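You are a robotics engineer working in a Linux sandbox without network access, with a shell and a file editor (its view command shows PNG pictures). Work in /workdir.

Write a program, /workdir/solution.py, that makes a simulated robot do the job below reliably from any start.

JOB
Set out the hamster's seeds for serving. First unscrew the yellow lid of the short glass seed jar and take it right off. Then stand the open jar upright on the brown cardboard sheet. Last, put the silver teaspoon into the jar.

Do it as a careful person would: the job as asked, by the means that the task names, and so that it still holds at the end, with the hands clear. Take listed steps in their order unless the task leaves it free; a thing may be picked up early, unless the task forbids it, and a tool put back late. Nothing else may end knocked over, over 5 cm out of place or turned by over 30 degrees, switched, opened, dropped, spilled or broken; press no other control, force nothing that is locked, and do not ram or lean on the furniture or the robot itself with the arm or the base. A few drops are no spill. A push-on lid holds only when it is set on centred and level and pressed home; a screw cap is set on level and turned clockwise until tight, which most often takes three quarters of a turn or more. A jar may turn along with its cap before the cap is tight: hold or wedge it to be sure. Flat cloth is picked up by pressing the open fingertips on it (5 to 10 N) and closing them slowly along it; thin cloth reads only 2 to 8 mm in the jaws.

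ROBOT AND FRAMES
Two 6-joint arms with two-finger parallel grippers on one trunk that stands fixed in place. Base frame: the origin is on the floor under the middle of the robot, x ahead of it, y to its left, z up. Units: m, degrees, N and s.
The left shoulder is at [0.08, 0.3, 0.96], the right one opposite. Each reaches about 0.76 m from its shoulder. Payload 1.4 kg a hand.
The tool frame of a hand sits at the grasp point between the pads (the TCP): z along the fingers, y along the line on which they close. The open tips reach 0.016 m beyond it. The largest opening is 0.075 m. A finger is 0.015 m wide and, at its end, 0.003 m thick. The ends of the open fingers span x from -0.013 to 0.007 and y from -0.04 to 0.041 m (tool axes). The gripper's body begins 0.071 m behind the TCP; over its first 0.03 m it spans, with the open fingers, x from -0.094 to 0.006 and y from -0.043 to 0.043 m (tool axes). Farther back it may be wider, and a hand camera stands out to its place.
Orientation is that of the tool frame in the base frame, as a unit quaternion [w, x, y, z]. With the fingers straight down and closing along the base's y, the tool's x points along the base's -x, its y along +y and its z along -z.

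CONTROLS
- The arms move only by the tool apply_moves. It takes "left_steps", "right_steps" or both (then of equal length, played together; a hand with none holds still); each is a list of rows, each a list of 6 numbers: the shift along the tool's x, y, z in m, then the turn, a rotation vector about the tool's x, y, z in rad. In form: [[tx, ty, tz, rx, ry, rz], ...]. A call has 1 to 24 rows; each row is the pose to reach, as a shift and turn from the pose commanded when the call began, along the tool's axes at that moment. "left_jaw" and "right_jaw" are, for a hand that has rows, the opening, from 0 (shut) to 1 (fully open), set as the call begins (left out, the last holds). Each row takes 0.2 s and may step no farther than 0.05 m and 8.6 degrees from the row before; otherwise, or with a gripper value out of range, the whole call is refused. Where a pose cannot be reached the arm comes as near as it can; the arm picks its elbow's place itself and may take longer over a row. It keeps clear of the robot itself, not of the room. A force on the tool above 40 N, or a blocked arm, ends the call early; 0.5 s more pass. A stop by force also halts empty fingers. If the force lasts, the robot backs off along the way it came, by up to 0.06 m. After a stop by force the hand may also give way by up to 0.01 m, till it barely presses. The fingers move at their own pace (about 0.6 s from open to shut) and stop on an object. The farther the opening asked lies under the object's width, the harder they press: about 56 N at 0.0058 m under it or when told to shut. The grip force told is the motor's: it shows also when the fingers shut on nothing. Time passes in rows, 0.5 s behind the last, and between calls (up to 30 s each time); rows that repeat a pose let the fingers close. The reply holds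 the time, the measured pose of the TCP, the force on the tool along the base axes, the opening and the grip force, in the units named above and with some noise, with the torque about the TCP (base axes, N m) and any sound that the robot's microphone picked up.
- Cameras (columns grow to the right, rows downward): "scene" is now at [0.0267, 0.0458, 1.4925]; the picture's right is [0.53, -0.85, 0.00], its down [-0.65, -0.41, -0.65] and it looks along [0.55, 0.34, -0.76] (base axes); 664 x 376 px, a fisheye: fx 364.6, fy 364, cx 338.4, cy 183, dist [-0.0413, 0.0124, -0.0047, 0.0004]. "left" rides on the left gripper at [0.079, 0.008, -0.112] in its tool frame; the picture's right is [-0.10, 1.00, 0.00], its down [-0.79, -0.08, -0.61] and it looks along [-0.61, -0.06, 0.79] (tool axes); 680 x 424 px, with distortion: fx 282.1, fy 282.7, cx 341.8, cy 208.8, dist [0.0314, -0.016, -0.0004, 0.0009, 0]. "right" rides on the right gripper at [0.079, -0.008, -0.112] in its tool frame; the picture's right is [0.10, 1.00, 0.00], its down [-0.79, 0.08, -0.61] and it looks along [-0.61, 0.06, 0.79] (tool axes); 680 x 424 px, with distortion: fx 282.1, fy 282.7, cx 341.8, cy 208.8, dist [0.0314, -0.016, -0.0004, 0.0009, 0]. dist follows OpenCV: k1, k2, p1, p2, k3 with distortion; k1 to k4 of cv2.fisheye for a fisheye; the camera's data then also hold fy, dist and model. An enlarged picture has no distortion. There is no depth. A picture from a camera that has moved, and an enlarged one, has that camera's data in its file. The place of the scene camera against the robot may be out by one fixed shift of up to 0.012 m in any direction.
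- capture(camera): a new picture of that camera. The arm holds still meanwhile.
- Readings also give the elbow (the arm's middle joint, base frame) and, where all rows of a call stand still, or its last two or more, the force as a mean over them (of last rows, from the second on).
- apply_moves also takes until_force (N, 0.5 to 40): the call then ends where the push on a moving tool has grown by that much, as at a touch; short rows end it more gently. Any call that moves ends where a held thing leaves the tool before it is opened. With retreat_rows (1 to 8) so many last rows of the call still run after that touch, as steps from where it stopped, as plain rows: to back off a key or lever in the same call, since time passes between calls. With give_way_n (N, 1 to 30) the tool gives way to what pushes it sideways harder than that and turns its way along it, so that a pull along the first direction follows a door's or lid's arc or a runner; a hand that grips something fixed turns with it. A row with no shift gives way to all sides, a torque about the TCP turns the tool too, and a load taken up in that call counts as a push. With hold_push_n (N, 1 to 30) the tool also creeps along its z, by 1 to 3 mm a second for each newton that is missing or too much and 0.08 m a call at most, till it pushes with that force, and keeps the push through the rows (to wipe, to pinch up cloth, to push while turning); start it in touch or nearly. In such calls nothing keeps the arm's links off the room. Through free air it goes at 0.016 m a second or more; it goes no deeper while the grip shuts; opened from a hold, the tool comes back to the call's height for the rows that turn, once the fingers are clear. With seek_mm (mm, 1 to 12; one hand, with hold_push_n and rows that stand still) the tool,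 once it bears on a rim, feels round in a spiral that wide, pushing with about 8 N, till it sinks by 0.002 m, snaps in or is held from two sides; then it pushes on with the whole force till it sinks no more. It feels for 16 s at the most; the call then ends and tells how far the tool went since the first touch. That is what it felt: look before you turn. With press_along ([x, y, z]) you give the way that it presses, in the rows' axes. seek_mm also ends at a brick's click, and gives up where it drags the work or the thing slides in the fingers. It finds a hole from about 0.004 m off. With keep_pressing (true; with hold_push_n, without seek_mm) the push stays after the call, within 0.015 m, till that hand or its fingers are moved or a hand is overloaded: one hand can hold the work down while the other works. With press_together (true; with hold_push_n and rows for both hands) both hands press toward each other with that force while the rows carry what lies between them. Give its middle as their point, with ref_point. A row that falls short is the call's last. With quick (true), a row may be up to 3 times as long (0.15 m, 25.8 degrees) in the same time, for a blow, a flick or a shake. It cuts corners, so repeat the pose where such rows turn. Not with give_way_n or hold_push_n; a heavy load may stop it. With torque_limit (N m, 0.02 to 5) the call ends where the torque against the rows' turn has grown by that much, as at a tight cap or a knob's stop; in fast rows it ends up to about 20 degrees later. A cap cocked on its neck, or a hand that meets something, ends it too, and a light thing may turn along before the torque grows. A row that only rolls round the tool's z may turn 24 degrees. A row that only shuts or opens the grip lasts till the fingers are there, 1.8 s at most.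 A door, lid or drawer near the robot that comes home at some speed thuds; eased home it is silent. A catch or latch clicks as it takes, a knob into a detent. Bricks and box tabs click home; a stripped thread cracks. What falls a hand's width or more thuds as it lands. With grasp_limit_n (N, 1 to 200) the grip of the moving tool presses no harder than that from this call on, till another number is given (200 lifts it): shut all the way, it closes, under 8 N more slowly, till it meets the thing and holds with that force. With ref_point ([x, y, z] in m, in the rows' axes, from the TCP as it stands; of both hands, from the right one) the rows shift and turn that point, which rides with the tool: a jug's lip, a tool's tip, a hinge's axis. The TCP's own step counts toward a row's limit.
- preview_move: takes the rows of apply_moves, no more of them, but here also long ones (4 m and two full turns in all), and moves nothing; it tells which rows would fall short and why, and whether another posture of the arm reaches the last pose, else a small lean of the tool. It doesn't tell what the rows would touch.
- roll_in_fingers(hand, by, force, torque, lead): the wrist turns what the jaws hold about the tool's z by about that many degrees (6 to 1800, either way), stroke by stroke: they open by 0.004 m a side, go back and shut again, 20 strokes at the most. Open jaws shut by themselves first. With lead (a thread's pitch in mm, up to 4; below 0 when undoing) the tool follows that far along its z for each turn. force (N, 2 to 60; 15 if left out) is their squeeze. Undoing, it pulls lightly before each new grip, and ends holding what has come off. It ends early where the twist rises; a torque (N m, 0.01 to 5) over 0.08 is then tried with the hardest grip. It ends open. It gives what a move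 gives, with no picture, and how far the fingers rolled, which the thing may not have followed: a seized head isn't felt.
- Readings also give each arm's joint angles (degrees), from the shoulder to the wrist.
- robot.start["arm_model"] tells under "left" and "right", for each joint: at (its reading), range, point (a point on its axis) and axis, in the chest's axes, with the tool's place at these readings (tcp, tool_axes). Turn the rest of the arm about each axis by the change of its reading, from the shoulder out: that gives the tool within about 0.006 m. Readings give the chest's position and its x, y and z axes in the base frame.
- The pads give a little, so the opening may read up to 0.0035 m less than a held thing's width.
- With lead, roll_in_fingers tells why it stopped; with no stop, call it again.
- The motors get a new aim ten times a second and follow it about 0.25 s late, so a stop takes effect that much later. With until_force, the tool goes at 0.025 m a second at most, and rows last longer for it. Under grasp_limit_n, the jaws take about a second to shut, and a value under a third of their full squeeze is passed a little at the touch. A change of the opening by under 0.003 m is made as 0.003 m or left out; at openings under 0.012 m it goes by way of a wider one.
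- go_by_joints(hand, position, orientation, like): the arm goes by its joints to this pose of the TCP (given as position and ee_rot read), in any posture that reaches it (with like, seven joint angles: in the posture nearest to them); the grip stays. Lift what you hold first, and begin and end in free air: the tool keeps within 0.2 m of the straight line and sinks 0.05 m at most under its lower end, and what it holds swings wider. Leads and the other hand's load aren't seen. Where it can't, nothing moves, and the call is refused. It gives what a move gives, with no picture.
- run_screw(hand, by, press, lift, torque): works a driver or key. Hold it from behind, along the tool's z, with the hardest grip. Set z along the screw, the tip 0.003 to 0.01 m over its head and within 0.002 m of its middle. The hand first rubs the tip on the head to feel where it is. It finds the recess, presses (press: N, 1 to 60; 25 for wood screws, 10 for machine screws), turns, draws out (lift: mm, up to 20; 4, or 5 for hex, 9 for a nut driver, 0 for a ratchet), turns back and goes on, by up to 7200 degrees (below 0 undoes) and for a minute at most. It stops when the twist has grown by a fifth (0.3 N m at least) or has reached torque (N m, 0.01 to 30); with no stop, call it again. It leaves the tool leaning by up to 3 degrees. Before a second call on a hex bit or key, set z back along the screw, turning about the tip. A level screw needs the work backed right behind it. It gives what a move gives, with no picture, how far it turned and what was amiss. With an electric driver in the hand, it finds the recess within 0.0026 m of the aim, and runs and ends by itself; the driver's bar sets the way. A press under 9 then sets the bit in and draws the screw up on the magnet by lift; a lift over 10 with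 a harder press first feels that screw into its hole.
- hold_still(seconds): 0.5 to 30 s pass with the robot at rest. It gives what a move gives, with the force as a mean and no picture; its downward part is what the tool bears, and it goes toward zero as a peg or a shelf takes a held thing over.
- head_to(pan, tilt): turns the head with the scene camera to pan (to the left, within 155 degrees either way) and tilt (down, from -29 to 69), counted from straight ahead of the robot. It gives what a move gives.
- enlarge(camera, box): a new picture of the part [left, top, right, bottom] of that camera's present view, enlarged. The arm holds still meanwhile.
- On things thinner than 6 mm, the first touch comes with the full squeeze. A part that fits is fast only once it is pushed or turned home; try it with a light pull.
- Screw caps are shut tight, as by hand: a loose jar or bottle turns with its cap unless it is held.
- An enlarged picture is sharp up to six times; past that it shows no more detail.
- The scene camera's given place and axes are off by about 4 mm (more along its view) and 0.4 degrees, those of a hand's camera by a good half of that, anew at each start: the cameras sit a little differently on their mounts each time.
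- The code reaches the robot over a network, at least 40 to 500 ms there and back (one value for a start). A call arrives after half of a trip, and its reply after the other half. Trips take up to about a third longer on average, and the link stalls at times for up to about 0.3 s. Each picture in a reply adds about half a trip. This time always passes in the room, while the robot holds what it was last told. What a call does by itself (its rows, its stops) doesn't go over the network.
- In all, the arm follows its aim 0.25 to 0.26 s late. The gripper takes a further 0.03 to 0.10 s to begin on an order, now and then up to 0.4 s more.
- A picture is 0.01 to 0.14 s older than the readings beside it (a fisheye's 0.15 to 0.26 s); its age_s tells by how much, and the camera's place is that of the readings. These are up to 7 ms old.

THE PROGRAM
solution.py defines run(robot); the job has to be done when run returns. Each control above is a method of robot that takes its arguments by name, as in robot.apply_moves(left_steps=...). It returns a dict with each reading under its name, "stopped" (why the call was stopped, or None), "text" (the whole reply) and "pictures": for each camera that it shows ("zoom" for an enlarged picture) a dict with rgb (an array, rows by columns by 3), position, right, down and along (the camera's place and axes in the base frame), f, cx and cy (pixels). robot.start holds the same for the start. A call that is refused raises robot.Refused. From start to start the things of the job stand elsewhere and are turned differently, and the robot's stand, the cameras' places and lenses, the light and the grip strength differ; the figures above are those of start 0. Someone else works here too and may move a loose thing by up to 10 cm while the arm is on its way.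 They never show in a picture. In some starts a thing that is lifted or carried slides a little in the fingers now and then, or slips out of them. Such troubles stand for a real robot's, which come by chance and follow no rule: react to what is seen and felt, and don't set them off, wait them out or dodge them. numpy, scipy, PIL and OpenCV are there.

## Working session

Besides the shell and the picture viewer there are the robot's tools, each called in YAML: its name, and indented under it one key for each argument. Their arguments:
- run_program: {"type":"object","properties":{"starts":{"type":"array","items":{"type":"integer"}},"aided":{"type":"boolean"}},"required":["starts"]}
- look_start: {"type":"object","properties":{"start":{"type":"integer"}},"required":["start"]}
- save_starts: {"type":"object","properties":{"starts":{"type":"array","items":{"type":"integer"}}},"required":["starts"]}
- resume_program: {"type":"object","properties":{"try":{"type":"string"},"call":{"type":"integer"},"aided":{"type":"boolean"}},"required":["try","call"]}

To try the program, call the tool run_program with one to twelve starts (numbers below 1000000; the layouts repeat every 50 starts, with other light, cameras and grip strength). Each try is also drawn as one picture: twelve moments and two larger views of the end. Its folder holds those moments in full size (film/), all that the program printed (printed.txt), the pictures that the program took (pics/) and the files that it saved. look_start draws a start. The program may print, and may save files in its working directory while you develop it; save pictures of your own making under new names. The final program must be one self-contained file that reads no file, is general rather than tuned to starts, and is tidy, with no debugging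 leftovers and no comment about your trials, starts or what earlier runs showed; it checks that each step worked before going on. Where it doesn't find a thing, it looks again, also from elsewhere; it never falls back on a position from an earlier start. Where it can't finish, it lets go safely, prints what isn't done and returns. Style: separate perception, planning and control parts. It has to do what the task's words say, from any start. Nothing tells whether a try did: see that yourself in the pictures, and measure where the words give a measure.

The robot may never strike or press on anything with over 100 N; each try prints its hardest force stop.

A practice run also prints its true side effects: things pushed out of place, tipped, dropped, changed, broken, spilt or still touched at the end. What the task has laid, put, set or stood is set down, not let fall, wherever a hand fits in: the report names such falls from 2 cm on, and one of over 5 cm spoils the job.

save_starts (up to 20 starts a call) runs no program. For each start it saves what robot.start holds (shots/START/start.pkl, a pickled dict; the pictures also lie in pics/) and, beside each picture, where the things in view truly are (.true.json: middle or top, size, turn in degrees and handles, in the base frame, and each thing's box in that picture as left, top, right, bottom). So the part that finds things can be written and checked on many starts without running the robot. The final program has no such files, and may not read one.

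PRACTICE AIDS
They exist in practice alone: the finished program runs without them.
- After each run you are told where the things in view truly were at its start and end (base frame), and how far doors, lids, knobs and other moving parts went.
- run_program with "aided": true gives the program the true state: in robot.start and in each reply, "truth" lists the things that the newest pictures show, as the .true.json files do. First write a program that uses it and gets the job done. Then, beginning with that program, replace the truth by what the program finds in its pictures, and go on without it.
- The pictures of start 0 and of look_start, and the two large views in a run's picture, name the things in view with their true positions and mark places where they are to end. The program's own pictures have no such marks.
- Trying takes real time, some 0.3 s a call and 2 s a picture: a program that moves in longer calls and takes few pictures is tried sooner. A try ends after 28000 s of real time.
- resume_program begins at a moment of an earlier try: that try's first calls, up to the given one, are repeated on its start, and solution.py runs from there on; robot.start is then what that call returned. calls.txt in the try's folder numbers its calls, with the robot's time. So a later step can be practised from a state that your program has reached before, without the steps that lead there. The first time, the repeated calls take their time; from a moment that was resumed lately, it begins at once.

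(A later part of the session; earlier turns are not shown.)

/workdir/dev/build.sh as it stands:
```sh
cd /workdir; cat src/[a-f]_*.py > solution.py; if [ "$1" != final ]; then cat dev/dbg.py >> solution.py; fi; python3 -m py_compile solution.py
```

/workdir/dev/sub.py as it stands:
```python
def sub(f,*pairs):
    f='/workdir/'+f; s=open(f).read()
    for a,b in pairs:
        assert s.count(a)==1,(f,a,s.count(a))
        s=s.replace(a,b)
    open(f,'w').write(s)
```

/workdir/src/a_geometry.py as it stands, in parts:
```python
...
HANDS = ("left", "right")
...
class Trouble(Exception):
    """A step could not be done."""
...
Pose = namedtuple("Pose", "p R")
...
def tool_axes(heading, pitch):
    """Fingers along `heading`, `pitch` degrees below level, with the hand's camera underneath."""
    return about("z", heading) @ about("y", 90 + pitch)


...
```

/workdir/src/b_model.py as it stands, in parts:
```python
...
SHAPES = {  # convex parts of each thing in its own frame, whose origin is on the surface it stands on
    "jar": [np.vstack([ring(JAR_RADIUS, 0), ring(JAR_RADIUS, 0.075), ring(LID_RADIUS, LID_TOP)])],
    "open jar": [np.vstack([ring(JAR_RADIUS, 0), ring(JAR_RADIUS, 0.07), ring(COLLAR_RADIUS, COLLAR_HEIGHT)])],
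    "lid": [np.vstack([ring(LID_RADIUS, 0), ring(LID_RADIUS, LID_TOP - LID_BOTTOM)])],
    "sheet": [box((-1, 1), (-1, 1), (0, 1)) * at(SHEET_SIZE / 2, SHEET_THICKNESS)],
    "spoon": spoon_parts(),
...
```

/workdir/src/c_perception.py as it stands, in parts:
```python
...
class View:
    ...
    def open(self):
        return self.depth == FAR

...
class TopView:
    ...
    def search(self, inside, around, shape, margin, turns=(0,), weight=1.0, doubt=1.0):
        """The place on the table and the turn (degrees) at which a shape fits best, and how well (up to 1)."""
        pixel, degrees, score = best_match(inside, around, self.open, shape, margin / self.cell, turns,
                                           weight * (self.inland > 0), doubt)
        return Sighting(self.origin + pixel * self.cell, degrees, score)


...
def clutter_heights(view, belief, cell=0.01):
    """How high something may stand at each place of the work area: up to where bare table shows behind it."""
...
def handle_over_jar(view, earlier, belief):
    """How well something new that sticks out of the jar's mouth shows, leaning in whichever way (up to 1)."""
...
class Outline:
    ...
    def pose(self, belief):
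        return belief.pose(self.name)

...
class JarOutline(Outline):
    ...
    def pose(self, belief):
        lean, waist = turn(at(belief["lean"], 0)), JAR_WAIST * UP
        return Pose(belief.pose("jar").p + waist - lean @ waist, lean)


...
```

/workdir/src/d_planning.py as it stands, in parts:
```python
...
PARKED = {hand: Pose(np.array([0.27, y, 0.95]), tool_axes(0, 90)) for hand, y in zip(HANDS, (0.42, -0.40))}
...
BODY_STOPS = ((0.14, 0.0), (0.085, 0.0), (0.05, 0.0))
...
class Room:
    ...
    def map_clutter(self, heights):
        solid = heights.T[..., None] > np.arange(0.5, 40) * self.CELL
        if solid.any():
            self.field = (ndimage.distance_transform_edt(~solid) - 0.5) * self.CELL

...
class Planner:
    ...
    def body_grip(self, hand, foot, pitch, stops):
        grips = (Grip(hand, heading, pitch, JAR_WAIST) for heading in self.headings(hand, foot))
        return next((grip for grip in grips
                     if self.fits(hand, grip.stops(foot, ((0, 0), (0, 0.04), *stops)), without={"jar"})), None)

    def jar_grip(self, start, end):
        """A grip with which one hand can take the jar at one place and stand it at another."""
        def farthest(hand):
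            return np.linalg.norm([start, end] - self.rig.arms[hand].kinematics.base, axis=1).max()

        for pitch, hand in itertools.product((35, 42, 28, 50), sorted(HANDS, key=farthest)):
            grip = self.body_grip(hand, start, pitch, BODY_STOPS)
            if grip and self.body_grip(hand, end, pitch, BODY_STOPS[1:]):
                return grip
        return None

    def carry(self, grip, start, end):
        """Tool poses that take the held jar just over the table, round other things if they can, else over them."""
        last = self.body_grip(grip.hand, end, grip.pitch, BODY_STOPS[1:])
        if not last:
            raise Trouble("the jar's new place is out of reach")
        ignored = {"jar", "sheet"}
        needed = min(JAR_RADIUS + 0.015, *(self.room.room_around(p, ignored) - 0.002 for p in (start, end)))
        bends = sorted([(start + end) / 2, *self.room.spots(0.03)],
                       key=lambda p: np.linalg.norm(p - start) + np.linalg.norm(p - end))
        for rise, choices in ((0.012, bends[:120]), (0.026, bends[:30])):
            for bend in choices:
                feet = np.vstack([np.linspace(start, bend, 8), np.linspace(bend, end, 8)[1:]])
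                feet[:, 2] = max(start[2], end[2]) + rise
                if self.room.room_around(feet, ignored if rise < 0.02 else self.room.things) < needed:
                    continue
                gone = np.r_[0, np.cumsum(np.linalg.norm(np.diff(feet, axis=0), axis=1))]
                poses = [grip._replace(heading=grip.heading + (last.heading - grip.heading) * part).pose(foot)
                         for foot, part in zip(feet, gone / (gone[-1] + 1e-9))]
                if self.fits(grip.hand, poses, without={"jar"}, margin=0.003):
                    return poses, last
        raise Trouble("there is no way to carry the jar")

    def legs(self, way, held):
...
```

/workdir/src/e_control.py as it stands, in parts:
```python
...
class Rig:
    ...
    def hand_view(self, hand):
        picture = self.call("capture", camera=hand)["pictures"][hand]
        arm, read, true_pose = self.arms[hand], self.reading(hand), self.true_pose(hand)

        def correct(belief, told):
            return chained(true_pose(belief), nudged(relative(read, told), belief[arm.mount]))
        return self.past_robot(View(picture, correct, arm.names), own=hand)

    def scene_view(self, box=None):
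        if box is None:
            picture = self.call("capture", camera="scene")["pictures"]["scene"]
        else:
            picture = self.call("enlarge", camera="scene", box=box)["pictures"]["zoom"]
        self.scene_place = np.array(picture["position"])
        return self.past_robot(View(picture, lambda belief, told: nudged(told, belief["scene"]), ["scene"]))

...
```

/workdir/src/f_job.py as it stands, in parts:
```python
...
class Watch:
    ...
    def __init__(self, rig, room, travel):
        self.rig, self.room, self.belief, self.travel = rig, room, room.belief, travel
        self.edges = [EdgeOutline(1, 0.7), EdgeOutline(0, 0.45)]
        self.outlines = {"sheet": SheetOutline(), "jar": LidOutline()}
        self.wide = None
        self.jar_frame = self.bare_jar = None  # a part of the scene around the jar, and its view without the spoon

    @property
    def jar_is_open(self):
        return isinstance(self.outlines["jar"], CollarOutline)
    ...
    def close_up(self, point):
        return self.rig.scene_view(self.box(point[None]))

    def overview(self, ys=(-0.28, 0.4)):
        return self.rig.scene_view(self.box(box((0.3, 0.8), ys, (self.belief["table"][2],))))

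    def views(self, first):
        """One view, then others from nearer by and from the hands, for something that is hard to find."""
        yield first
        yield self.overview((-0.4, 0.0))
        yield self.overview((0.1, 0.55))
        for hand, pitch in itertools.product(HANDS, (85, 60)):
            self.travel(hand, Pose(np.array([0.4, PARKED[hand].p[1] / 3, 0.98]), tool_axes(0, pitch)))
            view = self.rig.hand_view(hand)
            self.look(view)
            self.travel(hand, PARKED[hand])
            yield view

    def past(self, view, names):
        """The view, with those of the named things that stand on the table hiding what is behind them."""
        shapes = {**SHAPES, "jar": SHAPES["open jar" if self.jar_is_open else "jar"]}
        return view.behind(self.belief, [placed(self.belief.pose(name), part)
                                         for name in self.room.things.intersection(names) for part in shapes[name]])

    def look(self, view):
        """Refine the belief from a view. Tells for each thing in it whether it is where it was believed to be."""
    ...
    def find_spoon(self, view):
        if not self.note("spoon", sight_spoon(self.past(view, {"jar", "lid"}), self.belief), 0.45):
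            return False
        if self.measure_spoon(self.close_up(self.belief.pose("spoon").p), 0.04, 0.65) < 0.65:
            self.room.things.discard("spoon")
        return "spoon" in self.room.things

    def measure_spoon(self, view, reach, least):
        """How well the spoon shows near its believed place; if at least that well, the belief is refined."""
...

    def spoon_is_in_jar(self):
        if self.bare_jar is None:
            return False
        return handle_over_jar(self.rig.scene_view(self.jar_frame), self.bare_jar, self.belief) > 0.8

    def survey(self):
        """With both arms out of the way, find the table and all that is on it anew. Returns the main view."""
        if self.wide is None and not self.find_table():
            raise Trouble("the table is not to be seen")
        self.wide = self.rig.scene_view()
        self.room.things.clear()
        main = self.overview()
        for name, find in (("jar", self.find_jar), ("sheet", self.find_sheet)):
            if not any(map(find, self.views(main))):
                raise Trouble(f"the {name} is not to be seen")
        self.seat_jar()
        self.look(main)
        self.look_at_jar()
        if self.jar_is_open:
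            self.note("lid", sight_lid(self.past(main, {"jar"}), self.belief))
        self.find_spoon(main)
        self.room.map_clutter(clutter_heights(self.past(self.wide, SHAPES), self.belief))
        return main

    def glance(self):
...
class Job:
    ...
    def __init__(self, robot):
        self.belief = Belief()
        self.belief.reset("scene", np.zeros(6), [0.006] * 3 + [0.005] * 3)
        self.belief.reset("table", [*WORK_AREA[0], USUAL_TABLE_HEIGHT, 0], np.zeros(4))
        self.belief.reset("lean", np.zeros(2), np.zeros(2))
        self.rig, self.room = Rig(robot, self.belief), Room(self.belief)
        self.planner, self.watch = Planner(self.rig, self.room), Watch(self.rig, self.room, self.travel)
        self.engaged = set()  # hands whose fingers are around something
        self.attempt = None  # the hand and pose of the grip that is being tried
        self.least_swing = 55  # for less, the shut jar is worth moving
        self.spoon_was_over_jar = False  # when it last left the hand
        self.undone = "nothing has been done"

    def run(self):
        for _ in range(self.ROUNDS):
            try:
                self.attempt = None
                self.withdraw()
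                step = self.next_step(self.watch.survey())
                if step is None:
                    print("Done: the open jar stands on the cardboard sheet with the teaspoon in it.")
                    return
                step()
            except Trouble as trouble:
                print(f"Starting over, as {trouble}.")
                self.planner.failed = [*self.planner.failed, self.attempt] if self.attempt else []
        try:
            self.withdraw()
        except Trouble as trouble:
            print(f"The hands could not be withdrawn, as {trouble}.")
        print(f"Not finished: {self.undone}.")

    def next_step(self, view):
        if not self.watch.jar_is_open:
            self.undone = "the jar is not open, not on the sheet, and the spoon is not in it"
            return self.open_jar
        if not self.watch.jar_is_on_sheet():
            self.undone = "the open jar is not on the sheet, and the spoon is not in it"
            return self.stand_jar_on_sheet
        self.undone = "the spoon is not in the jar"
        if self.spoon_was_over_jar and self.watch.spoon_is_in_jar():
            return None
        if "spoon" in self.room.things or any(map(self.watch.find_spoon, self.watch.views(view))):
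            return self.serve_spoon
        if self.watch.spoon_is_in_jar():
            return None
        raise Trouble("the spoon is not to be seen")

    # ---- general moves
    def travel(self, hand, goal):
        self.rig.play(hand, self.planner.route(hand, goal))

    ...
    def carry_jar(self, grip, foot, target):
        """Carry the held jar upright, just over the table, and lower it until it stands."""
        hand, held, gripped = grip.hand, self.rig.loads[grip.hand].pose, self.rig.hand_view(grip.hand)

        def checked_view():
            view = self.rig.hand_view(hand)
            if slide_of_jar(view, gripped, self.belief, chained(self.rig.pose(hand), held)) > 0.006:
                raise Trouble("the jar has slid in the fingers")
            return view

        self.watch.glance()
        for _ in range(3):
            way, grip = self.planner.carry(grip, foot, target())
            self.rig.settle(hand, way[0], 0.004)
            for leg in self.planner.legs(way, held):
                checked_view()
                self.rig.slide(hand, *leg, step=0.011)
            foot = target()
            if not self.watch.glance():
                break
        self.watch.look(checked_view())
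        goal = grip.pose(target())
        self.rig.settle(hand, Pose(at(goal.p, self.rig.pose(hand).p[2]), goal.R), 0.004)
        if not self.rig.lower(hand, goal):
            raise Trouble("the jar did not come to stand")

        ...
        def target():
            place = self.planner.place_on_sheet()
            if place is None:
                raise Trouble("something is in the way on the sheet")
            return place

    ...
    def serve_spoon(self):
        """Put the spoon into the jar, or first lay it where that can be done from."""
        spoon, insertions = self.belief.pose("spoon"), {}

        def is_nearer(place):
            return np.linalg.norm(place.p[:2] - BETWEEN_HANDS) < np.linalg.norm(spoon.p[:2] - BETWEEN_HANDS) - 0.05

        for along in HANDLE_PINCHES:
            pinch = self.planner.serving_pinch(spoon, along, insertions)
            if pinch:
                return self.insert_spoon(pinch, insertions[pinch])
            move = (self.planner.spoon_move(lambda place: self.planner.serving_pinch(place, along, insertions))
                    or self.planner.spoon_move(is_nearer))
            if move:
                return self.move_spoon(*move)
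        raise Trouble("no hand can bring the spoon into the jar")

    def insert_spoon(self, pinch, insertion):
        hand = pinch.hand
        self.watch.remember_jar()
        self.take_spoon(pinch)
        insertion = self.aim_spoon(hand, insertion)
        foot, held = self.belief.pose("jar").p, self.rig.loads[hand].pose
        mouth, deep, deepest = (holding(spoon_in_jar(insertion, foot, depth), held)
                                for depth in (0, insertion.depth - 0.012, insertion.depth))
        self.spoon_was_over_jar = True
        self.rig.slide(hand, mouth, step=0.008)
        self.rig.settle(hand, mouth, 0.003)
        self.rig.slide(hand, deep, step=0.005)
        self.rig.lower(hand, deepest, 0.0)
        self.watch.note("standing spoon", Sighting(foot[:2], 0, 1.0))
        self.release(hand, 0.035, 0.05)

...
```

```bash
cd /workdir; for d in runs/029* runs/03[0-3]*; do [ -f $d/log.txt ] || continue; grep -B3 '^!! [a-z_]* the spoon slipped' $d/log.txt | grep '^ #' | tail -n 20| grep -B1 'w0\.[0-9] \|w1\.0' | awk -v d=${d#runs/} '{print d,$0}' | sed 's/F\[[^]]*\] T[-0-9.]* //; s/d\[[^]]*\] //' | cut -c1-135; done | head -50
```

```text
029_start100  #223 376s R=6 p[466 -28 786] h-58 w6.7 spoon[450 -9 777]y124t17  
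029_start100  #224 382s R=24 p[551 145 900] h31 w0.0 jar[548 222 803]y-9t0 spoon[594 158 757]y-154t13 stopped in row 21 (right hand): t
029_start100  #247 428s L=9 p[465 128 780] h-23 w0.5 spoon[578 134 757]y164t13  
029_start101  #160 276s R=2 R_jaw=0.0 gl=20.0 p[524 -11 766] h8 w5.0 spoon[538 -15 757]y-172t0  
029_start101  #161 279s R=6 p[521 -14 792] h8 w0.0 spoon[537 -18 757]y-173t18 stopped in row 6 (right hand): the held thing left the to
029_start109  #189 313s R=6 p[477 -28 782] h-38 w7.0 spoon[453 -11 774]y140t2  
029_start109  #190 315s R=24 p[497 -18 851] h-38 w0.0 jar[466 175 803]y-155t0 spoon[472 -12 757]y144t5 stopped in row 4 (right hand): t
029_start109  #211 354s L=2 L_jaw=0.0 gl=20.0 p[486 -21 767] h-35 w6.3 spoon[472 -14 757]y145t6  
029_start109  #212 356s L=6 p[484 -17 789] h-35 w0.0 spoon[468 -9 757]y146t0 stopped in row 6 (left hand): the held thing left the tool
030_start117  #192 335s L=6 p[388 -15 787] h-76 w7.0 spoon[371 18 777]y105t3  
030_start117  #193 338s L=24 p[482 23 850] h-61 w0.0 jar[502 198 803]y-118t0 spoon[444 11 757]y120t13 stopped in row 9 (left hand): the
031_start124  #159 287s L=6 p[479 13 791] h6 w7.1 spoon[530 23 778]y5t1  
031_start124  #160 289s L=24 p[482 16 845] h8 w0.0 jar[524 172 803]y125t0 spoon[517 24 757]y7t0 stopped in row 4 (left hand): the held 
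031_start128  #166 325s L=2 L_jaw=0.0 gl=20.0 p[434 -25 764] h-118 w7.0 spoon[453 -1 757]y62t2  
031_start128  #167 328s L=6 p[436 -26 788] h-118 w0.6 spoon[455 -5 757]y63t18 stopped in row 6 (left hand): the held thing left the too
032_start151  #194 306s L=6 p[473 19 790] h38 w7.0 spoon[452 2 783]y-141t3  
032_start151  #195 309s L=24 p[521 60 843] h28 w0.0 jar[484 282 803]y70t0 spoon[512 36 757]y-145t0 stopped in row 6 (left hand): the he
032_start151  #217 347s L=6 p[516 45 787] h35 w6.2 spoon[508 39 778]y-143t18  
032_start151  #218 349s L=16 p[503 36 788] h23 w0.0 spoon[509 39 757]y-142t5 stopped in row 4 (left hand): the held thing left the tool
032_start151  #268 436s R=2 R_jaw=0.0 gl=20.0 p[474 -17 762] h-38 w7.0 spoon[454 1 757]y143t8  
032_start151  #269 438s R=6 p[470 -20 787] h-38 w0.0 spoon[451 -7 757]y145t0 stopped in row 6 (right hand): the held thing left the too
032_start151  #292 480s L=6 p[459 -16 790] h-36 w6.4 spoon[448 -4 781]y144t2  
032_start151  #293 483s L=6 p[456 -9 790] h-58 w0.0 spoon[453 3 757]y125t5 stopped in row 6 (left hand): the held thing left the tool; 
032_start156  #234 355s L=2 L_jaw=0.0 gl=20.0 p[591 219 761] h-61 w6.8 spoon[607 174 757]y-65t13  
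032_start156  #235 358s L=6 p[590 221 790] h-61 w0.0 spoon[603 175 757]y-67t13 stopped in row 6 (left hand): the held thing left the to
032_start158  #182 303s L=6 p[476 -57 787] h-46 w7.5 spoon[514 -76 778]y-45t2  
032_start158  #183 306s L=24 p[494 -34 852] h-16 w0.0 jar[564 94 803]y-95t0 spoon[499 -47 757]y-30t18 stopped in row 9 (left hand): the
033_start165  #277 410s R=6 p[480 -96 792] h25 w6.0 spoon[471 -100 781]y-155t2  
033_start165  #278 412s R=21 p[482 -98 842] h21 w0.0 spoon[491 -92 757]y-155t18 stopped in row 4 (right hand): the held thing left the 
```

```bash
cd /workdir; python3 - <<'EOF'
exec(open('dev/sub.py').read())
sub('src/f_job.py',
("""        self.jar_frame = self.bare_jar = None  # a part of the scene around the jar, and its view without the spoon
""","""        self.jar_frame = self.bare_jar = None  # a part of the scene around the jar, and its view without the spoon
        self.spoon_was_over_jar = False  # when it last left the hand
        self.spoon_is_in_jar = False
"""),
("""    def views(self, first):
        \"\"\"One view, then others from nearer by and from the hands, for something that is hard to find.\"\"\"
        yield first
        yield self.overview((-0.4, 0.0))
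        yield self.overview((0.1, 0.55))
        for hand, pitch in itertools.product(HANDS, (85, 60)):
            self.travel(hand, Pose(np.array([0.4, PARKED[hand].p[1] / 3, 0.98]), tool_axes(0, pitch)))
            view = self.rig.hand_view(hand)
            self.look(view)
            self.travel(hand, PARKED[hand])
            yield view
""","""    def search(self, find, view):
        \"\"\"Try to find something in a view, then in others from nearer by and from the hands.\"\"\"
        if find(view) or any(find(self.overview(ys)) for ys in ((-0.4, 0.0), (0.1, 0.55))):
            return True
        for hand, pitch in itertools.product(HANDS, (85, 60)):
            self.travel(hand, Pose(np.array([0.4, PARKED[hand].p[1] / 3, 0.98]), tool_axes(0, pitch)))
            view = self.rig.hand_view(hand)
            self.look(view)
            self.travel(hand, PARKED[hand])
            if find(view):
                return True
        return False
"""),
("""    def spoon_is_in_jar(self):
        if self.bare_jar is None:
            return False
        return handle_over_jar(self.rig.scene_view(self.jar_frame), self.bare_jar, self.belief) > 0.8

    def survey(self):
        \"\"\"With both arms out of the way, find the table and all that is on it anew. Returns the main view.\"\"\"
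""","""    def locate_spoon(self, view):
        \"\"\"Find the spoon in the jar or on the table, looking first where it is more likely to be.\"\"\"
        def handle_shows():
            return (self.bare_jar is not None
                    and handle_over_jar(self.rig.scene_view(self.jar_frame), self.bare_jar, self.belief) > 0.8)

        self.spoon_is_in_jar = ((self.spoon_was_over_jar and handle_shows())
                                or (not self.search(self.find_spoon, view) and handle_shows()))

    def survey(self):
        \"\"\"With both arms out of the way, find the table and all that is on it anew.\"\"\"
"""),
("""            if not any(map(find, self.views(main))):""","""            if not self.search(find, main):"""),
("""        self.find_spoon(main)
        self.room.map_clutter(clutter_heights(self.past(self.wide, SHAPES), self.belief))
        return main
""","""        self.locate_spoon(main)
        self.room.map_clutter(clutter_heights(self.past(self.wide, SHAPES), self.belief))
"""),
("""        self.spoon_was_over_jar = False  # when it last left the hand
        self.undone""","""        self.undone"""),
("""                step = self.next_step(self.watch.survey())
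""","""                self.watch.survey()
                step = self.next_step()
"""),
("""    def next_step(self, view):""","""    def next_step(self):"""),
("""            self.undone = "the open jar is not on the sheet, and the spoon is not in it"
            return self.stand_jar_on_sheet
        self.undone = "the spoon is not in the jar"
        if self.spoon_was_over_jar and self.watch.spoon_is_in_jar():
            return None
        if "spoon" in self.room.things or any(map(self.watch.find_spoon, self.watch.views(view))):
            return self.serve_spoon
        if self.watch.spoon_is_in_jar():
            return None
        raise Trouble("the spoon is not to be seen")
""","""            self.undone = "the open jar does not stand on the sheet with the spoon in it"
            return self.stand_jar_on_sheet
        self.undone = "the spoon is not in the jar"
        return None if self.watch.spoon_is_in_jar else self.serve_spoon
"""),
("""        self.spoon_was_over_jar = False
        self.attempt = hand, pinch""","""        self.watch.spoon_was_over_jar = False
        self.attempt = hand, pinch"""),
("""        self.spoon_was_over_jar = True
""","""        self.watch.spoon_was_over_jar = True
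"""),
("""        \"\"\"Put the spoon into the jar, or first lay it where that can be done from.\"\"\"
""","""        \"\"\"Put the spoon into the jar, or first lay it where that can be done from.\"\"\"
        if "spoon" not in self.room.things:
            raise Trouble("the spoon is not to be seen")
"""),
("""            way, grip = self.planner.carry(grip, foot, target())
""","""            way, grip = self.planner.carry(grip, foot, target()) or (None, None)
            if not way:
                raise Trouble("there is no way to carry the jar")
"""),
)
sub('src/d_planning.py',
("""            if grip and self.body_grip(hand, end, pitch, BODY_STOPS[1:]):
                return grip""","""            if grip and self.carry(grip, start, end):
                return grip"""),
("""        \"\"\"Tool poses that take the held jar just over the table, round other things if they can, else over them.\"\"\"
""","""        \"\"\"Tool poses that take the held jar just over the table, round other things if they can, else over them,
        and the grip that they end in; or None.\"\"\"
"""),
("""        if not last:
            raise Trouble("the jar's new place is out of reach")
""","""        if not last:
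            return None
"""),
("""        raise Trouble("there is no way to carry the jar")
""","""        return None
"""))
EOF
cat dev/randtest.py | head -70; cat dev/plantest.py | head -60
```

```text
exec(open('/workdir/dev/plantest.py').read().split("if __name__")[0])
def rand(n):
    g=np.random.default_rng(n); c=np.array([g.choice([.32,.37,.42]),g.choice([-.15,-.2,-.25])])
    while True:
        j=g.uniform([.045,.04],[.25,.16]); s=g.uniform([.06,.26],[.2,.45]); p=g.uniform([.035,.05],[.25,.29]); y=g.uniform(-180,180); ys=g.uniform(-180,180)
        line=p+np.linspace(-.07,.07,9)[:,None]*level(y)[:2]
        loc=(np.c_[line-s,np.zeros(9)]@about('z',ys))[:,:2]
        if np.linalg.norm(j-s)>.18 and np.linalg.norm(line-j,axis=1).min()>.065 and line.min()>.005 and line[:,0].max()<.27 and (np.abs(loc)-SHEET_SIZE/2).max(1).min()>.03: break
    return {'water dish':{'centre':np.r_[c+.33,0]},'seed jar':{'centre':np.r_[c+j,0],'yaw':0},'cardboard offcut':{'centre':np.r_[c+s,0],'yaw':ys},'teaspoon':{'centre':np.r_[c+p,0],'yaw':y}}
def full(n):
    T=rand(n); j=setup(n,T); b=j.belief; p=j.planner; foot=b.pose('jar').p
    if p.swing(foot)*(j.room.inland(foot)>.05)==0 and not p.opening_spot(foot):
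        for inl in (.15,.11,.07):
            mv=p.spoon_move(lambda place: j.room.inland(place.p) > inl and np.linalg.norm(place.p - b.pose("spoon").p) > 0.06)
            if mv: break
        pm,place=mv
        T['teaspoon']={'centre':place.p,'yaw':heading_of(place.R[:,0])}; print(n,'spoon first',end=' | ')
    check(n,T)
if __name__=='__main__':
  for n in map(int,sys.argv[1:]):
    try: full(n)
    except Exception as e:
        T=rand(n); c=T['water dish']['centre'][:2]-.33
        print(n,'TROUBLE',repr(e),np.round(c,2),*[np.round(T[k]['centre'][:2]-c,3) for k in('seed jar','cardboard offcut','teaspoon')],round(T['teaspoon']['yaw']),flush=True)
exec(open('/workdir/dev/lib.py').read()); import time; sys.path.insert(0,'/workdir/dev')
from lay import truth,start
class R_:
    Refused=KeyError
def setup(n,T=None):
    r=R_(); r.start=dict(start(n%30)); j=Job(r); b=j.belief; T=T or truth(n)
    d=np.array(T['water dish']['centre'][:2])
    b.reset('table',[*(d-.33),.75,0],np.zeros(4))
    for k,m in(('jar','seed jar'),('sheet','cardboard offcut'),('spoon','teaspoon')): j.watch.note(k,Sighting(T[m]['centre'][:2],T[m]['yaw'],1))
    xs,ys=np.meshgrid(*(np.arange(a,c,.01) for a,c in WORK_AREA.T)); H=np.zeros(xs.shape)
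    H[(xs>d[0]-.035)&(ys>d[1]+.055)]=.25; H[np.hypot(xs-d[0]-.01,ys-d[1])<.045]=.06; H[(abs(xs-d[0]-.015)<.065)&(abs(ys-d[1]+.11)<.04)]=.1
    j.room.map_clutter(H)
    for h in HANDS:
        K=j.rig.arms[h].kinematics; q=K.inverse(PARKED[h])[0]; a=np.zeros(7); a[K.real]=q; P=K.forward(q)
        r.start[h+'_joint angles']=a; r.start[h+'_position']=P.p; r.start[h+'_ee_rot']=np.roll(Rotation.from_matrix(P.R).as_quat(),1)
    j.rig.scene_place=np.array([.031,.007,1.482])
    return j
def check(n,T=None):
    j=setup(n,T); b=j.belief; p=j.planner; t0=time.time(); foot=b.pose('jar').p; out=f'{n} '
    plan=p.opening(foot) if j.room.inland(foot)>.05 else None
    if not plan or plan.last-plan.first<55:
        sp=p.opening_spot(foot)
        if not sp: print(out,'NO SPOT'); return
        g=p.jar_grip(foot,sp[0]); way,_=p.carry(g,foot,sp[0]); out+=f"fetch {g.hand[0]}{g.pitch} to {np.round(sp[0][:2]-b['table'][:2],3)} z{way[3].p[2]-.805:.3f} "
        foot=sp[0]; j.watch.note('jar',Sighting(foot[:2],0,1)); plan=p.opening(foot)
    out+=f"hold {plan.hold.heading} p{plan.lid_grip.pitch} {plan.first:.0f}..{plan.last:.0f} t{time.time()-t0:.0f} "; t0=time.time()
    j.rig.loads['left']=Load('lid',relative(plan.lid_grip.pose(foot),Pose(foot+LID_BOTTOM*UP,np.eye(3))))
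    L=p.lid_place('left'); j.rig.loads.clear(); j.watch.note('lid',Sighting(L.p[:2],0,1)); out+=f"lid{np.round(L.p[:2]-foot[:2],2)} "
    e=p.place_on_sheet(); g=p.jar_grip(foot,e); way,l=p.carry(g,foot,e); out+=f"carry {g.hand[0]}{g.pitch} z{way[3].p[2]-.809:.3f} t{time.time()-t0:.0f} "; t0=time.time()
    j.watch.note('jar',Sighting(e[:2],0,1)); b.x[b.index['jar'][2]]=.004
    kn={}; pi=None
    for rnd in range(5):
        sp=b.pose('spoon')
        for along in HANDLE_PINCHES:
            pi=p.serving_pinch(sp,along,kn)
            if pi: break
            mv=p.spoon_move(lambda s:p.serving_pinch(s,along,kn)) or p.spoon_move(lambda s:np.linalg.norm(s.p[:2]-BETWEEN_HANDS)<np.linalg.norm(sp.p[:2]-BETWEEN_HANDS)-.05)
            if mv:
                pm,place=mv; j.watch.note('spoon',Sighting(place.p[:2],heading_of(place.R[:,0]),1)); out+=f"MOVE {tuple(pm)} {np.round(place.p[:2],2)} "; break
        else: raise Trouble('no serving')
        if pi: break
    out+=f'a{along} '
    print(out+f"{pi.hand[0]}{pi.pitch}{'b' if pi.backward else 'f'} cost{kn[pi].cost:.0f} t{time.time()-t0:.0f}",flush=True)
if __name__=='__main__':
    for n in map(int,sys.argv[1:]):
        try: check(n)
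        except Trouble as e: print(n,'TROUBLE',e)
```

```bash
cd /workdir; python3 - <<'EOF'
exec(open('dev/sub.py').read())
sub('src/f_job.py',
("""            way, grip = self.planner.carry(grip, foot, target()) or (None, None)
            if not way:
                raise Trouble("there is no way to carry the jar")
""","""            plan = self.planner.carry(grip, foot, target())
            if not plan:
                raise Trouble("there is no way to carry the jar")
            way, grip = plan
"""),
("""        if self.measure_spoon(self.close_up(self.belief.pose("spoon").p), 0.04, 0.65) < 0.65:
""","""        closer = self.close_up(self.belief.pose("spoon").p) if "scene" in view.names else view
        if self.measure_spoon(closer, 0.04, 0.65) < 0.65:
"""))
EOF
sh dev/build.sh; nproc; time (seq 1000 1059 | xargs -P 4 -n 15 env OMP_NUM_THREADS=1 python3 dev/randtest.py > /tmp/rt.txt 2>&1); grep -c . /tmp/rt.txt; grep -i 'trouble\|NO SPOT\|error' /tmp/rt.txt | head; grep -o 't[0-9]\+' /tmp/rt.txt | sort | uniq -c | sort -k2.2n | tail -5
```

```text
2
60
     13 t4
     13 t5
     14 t3
     23 t2
     81 t0
real	3m3.360s
user	5m38.524s
sys	0m0.521s
```

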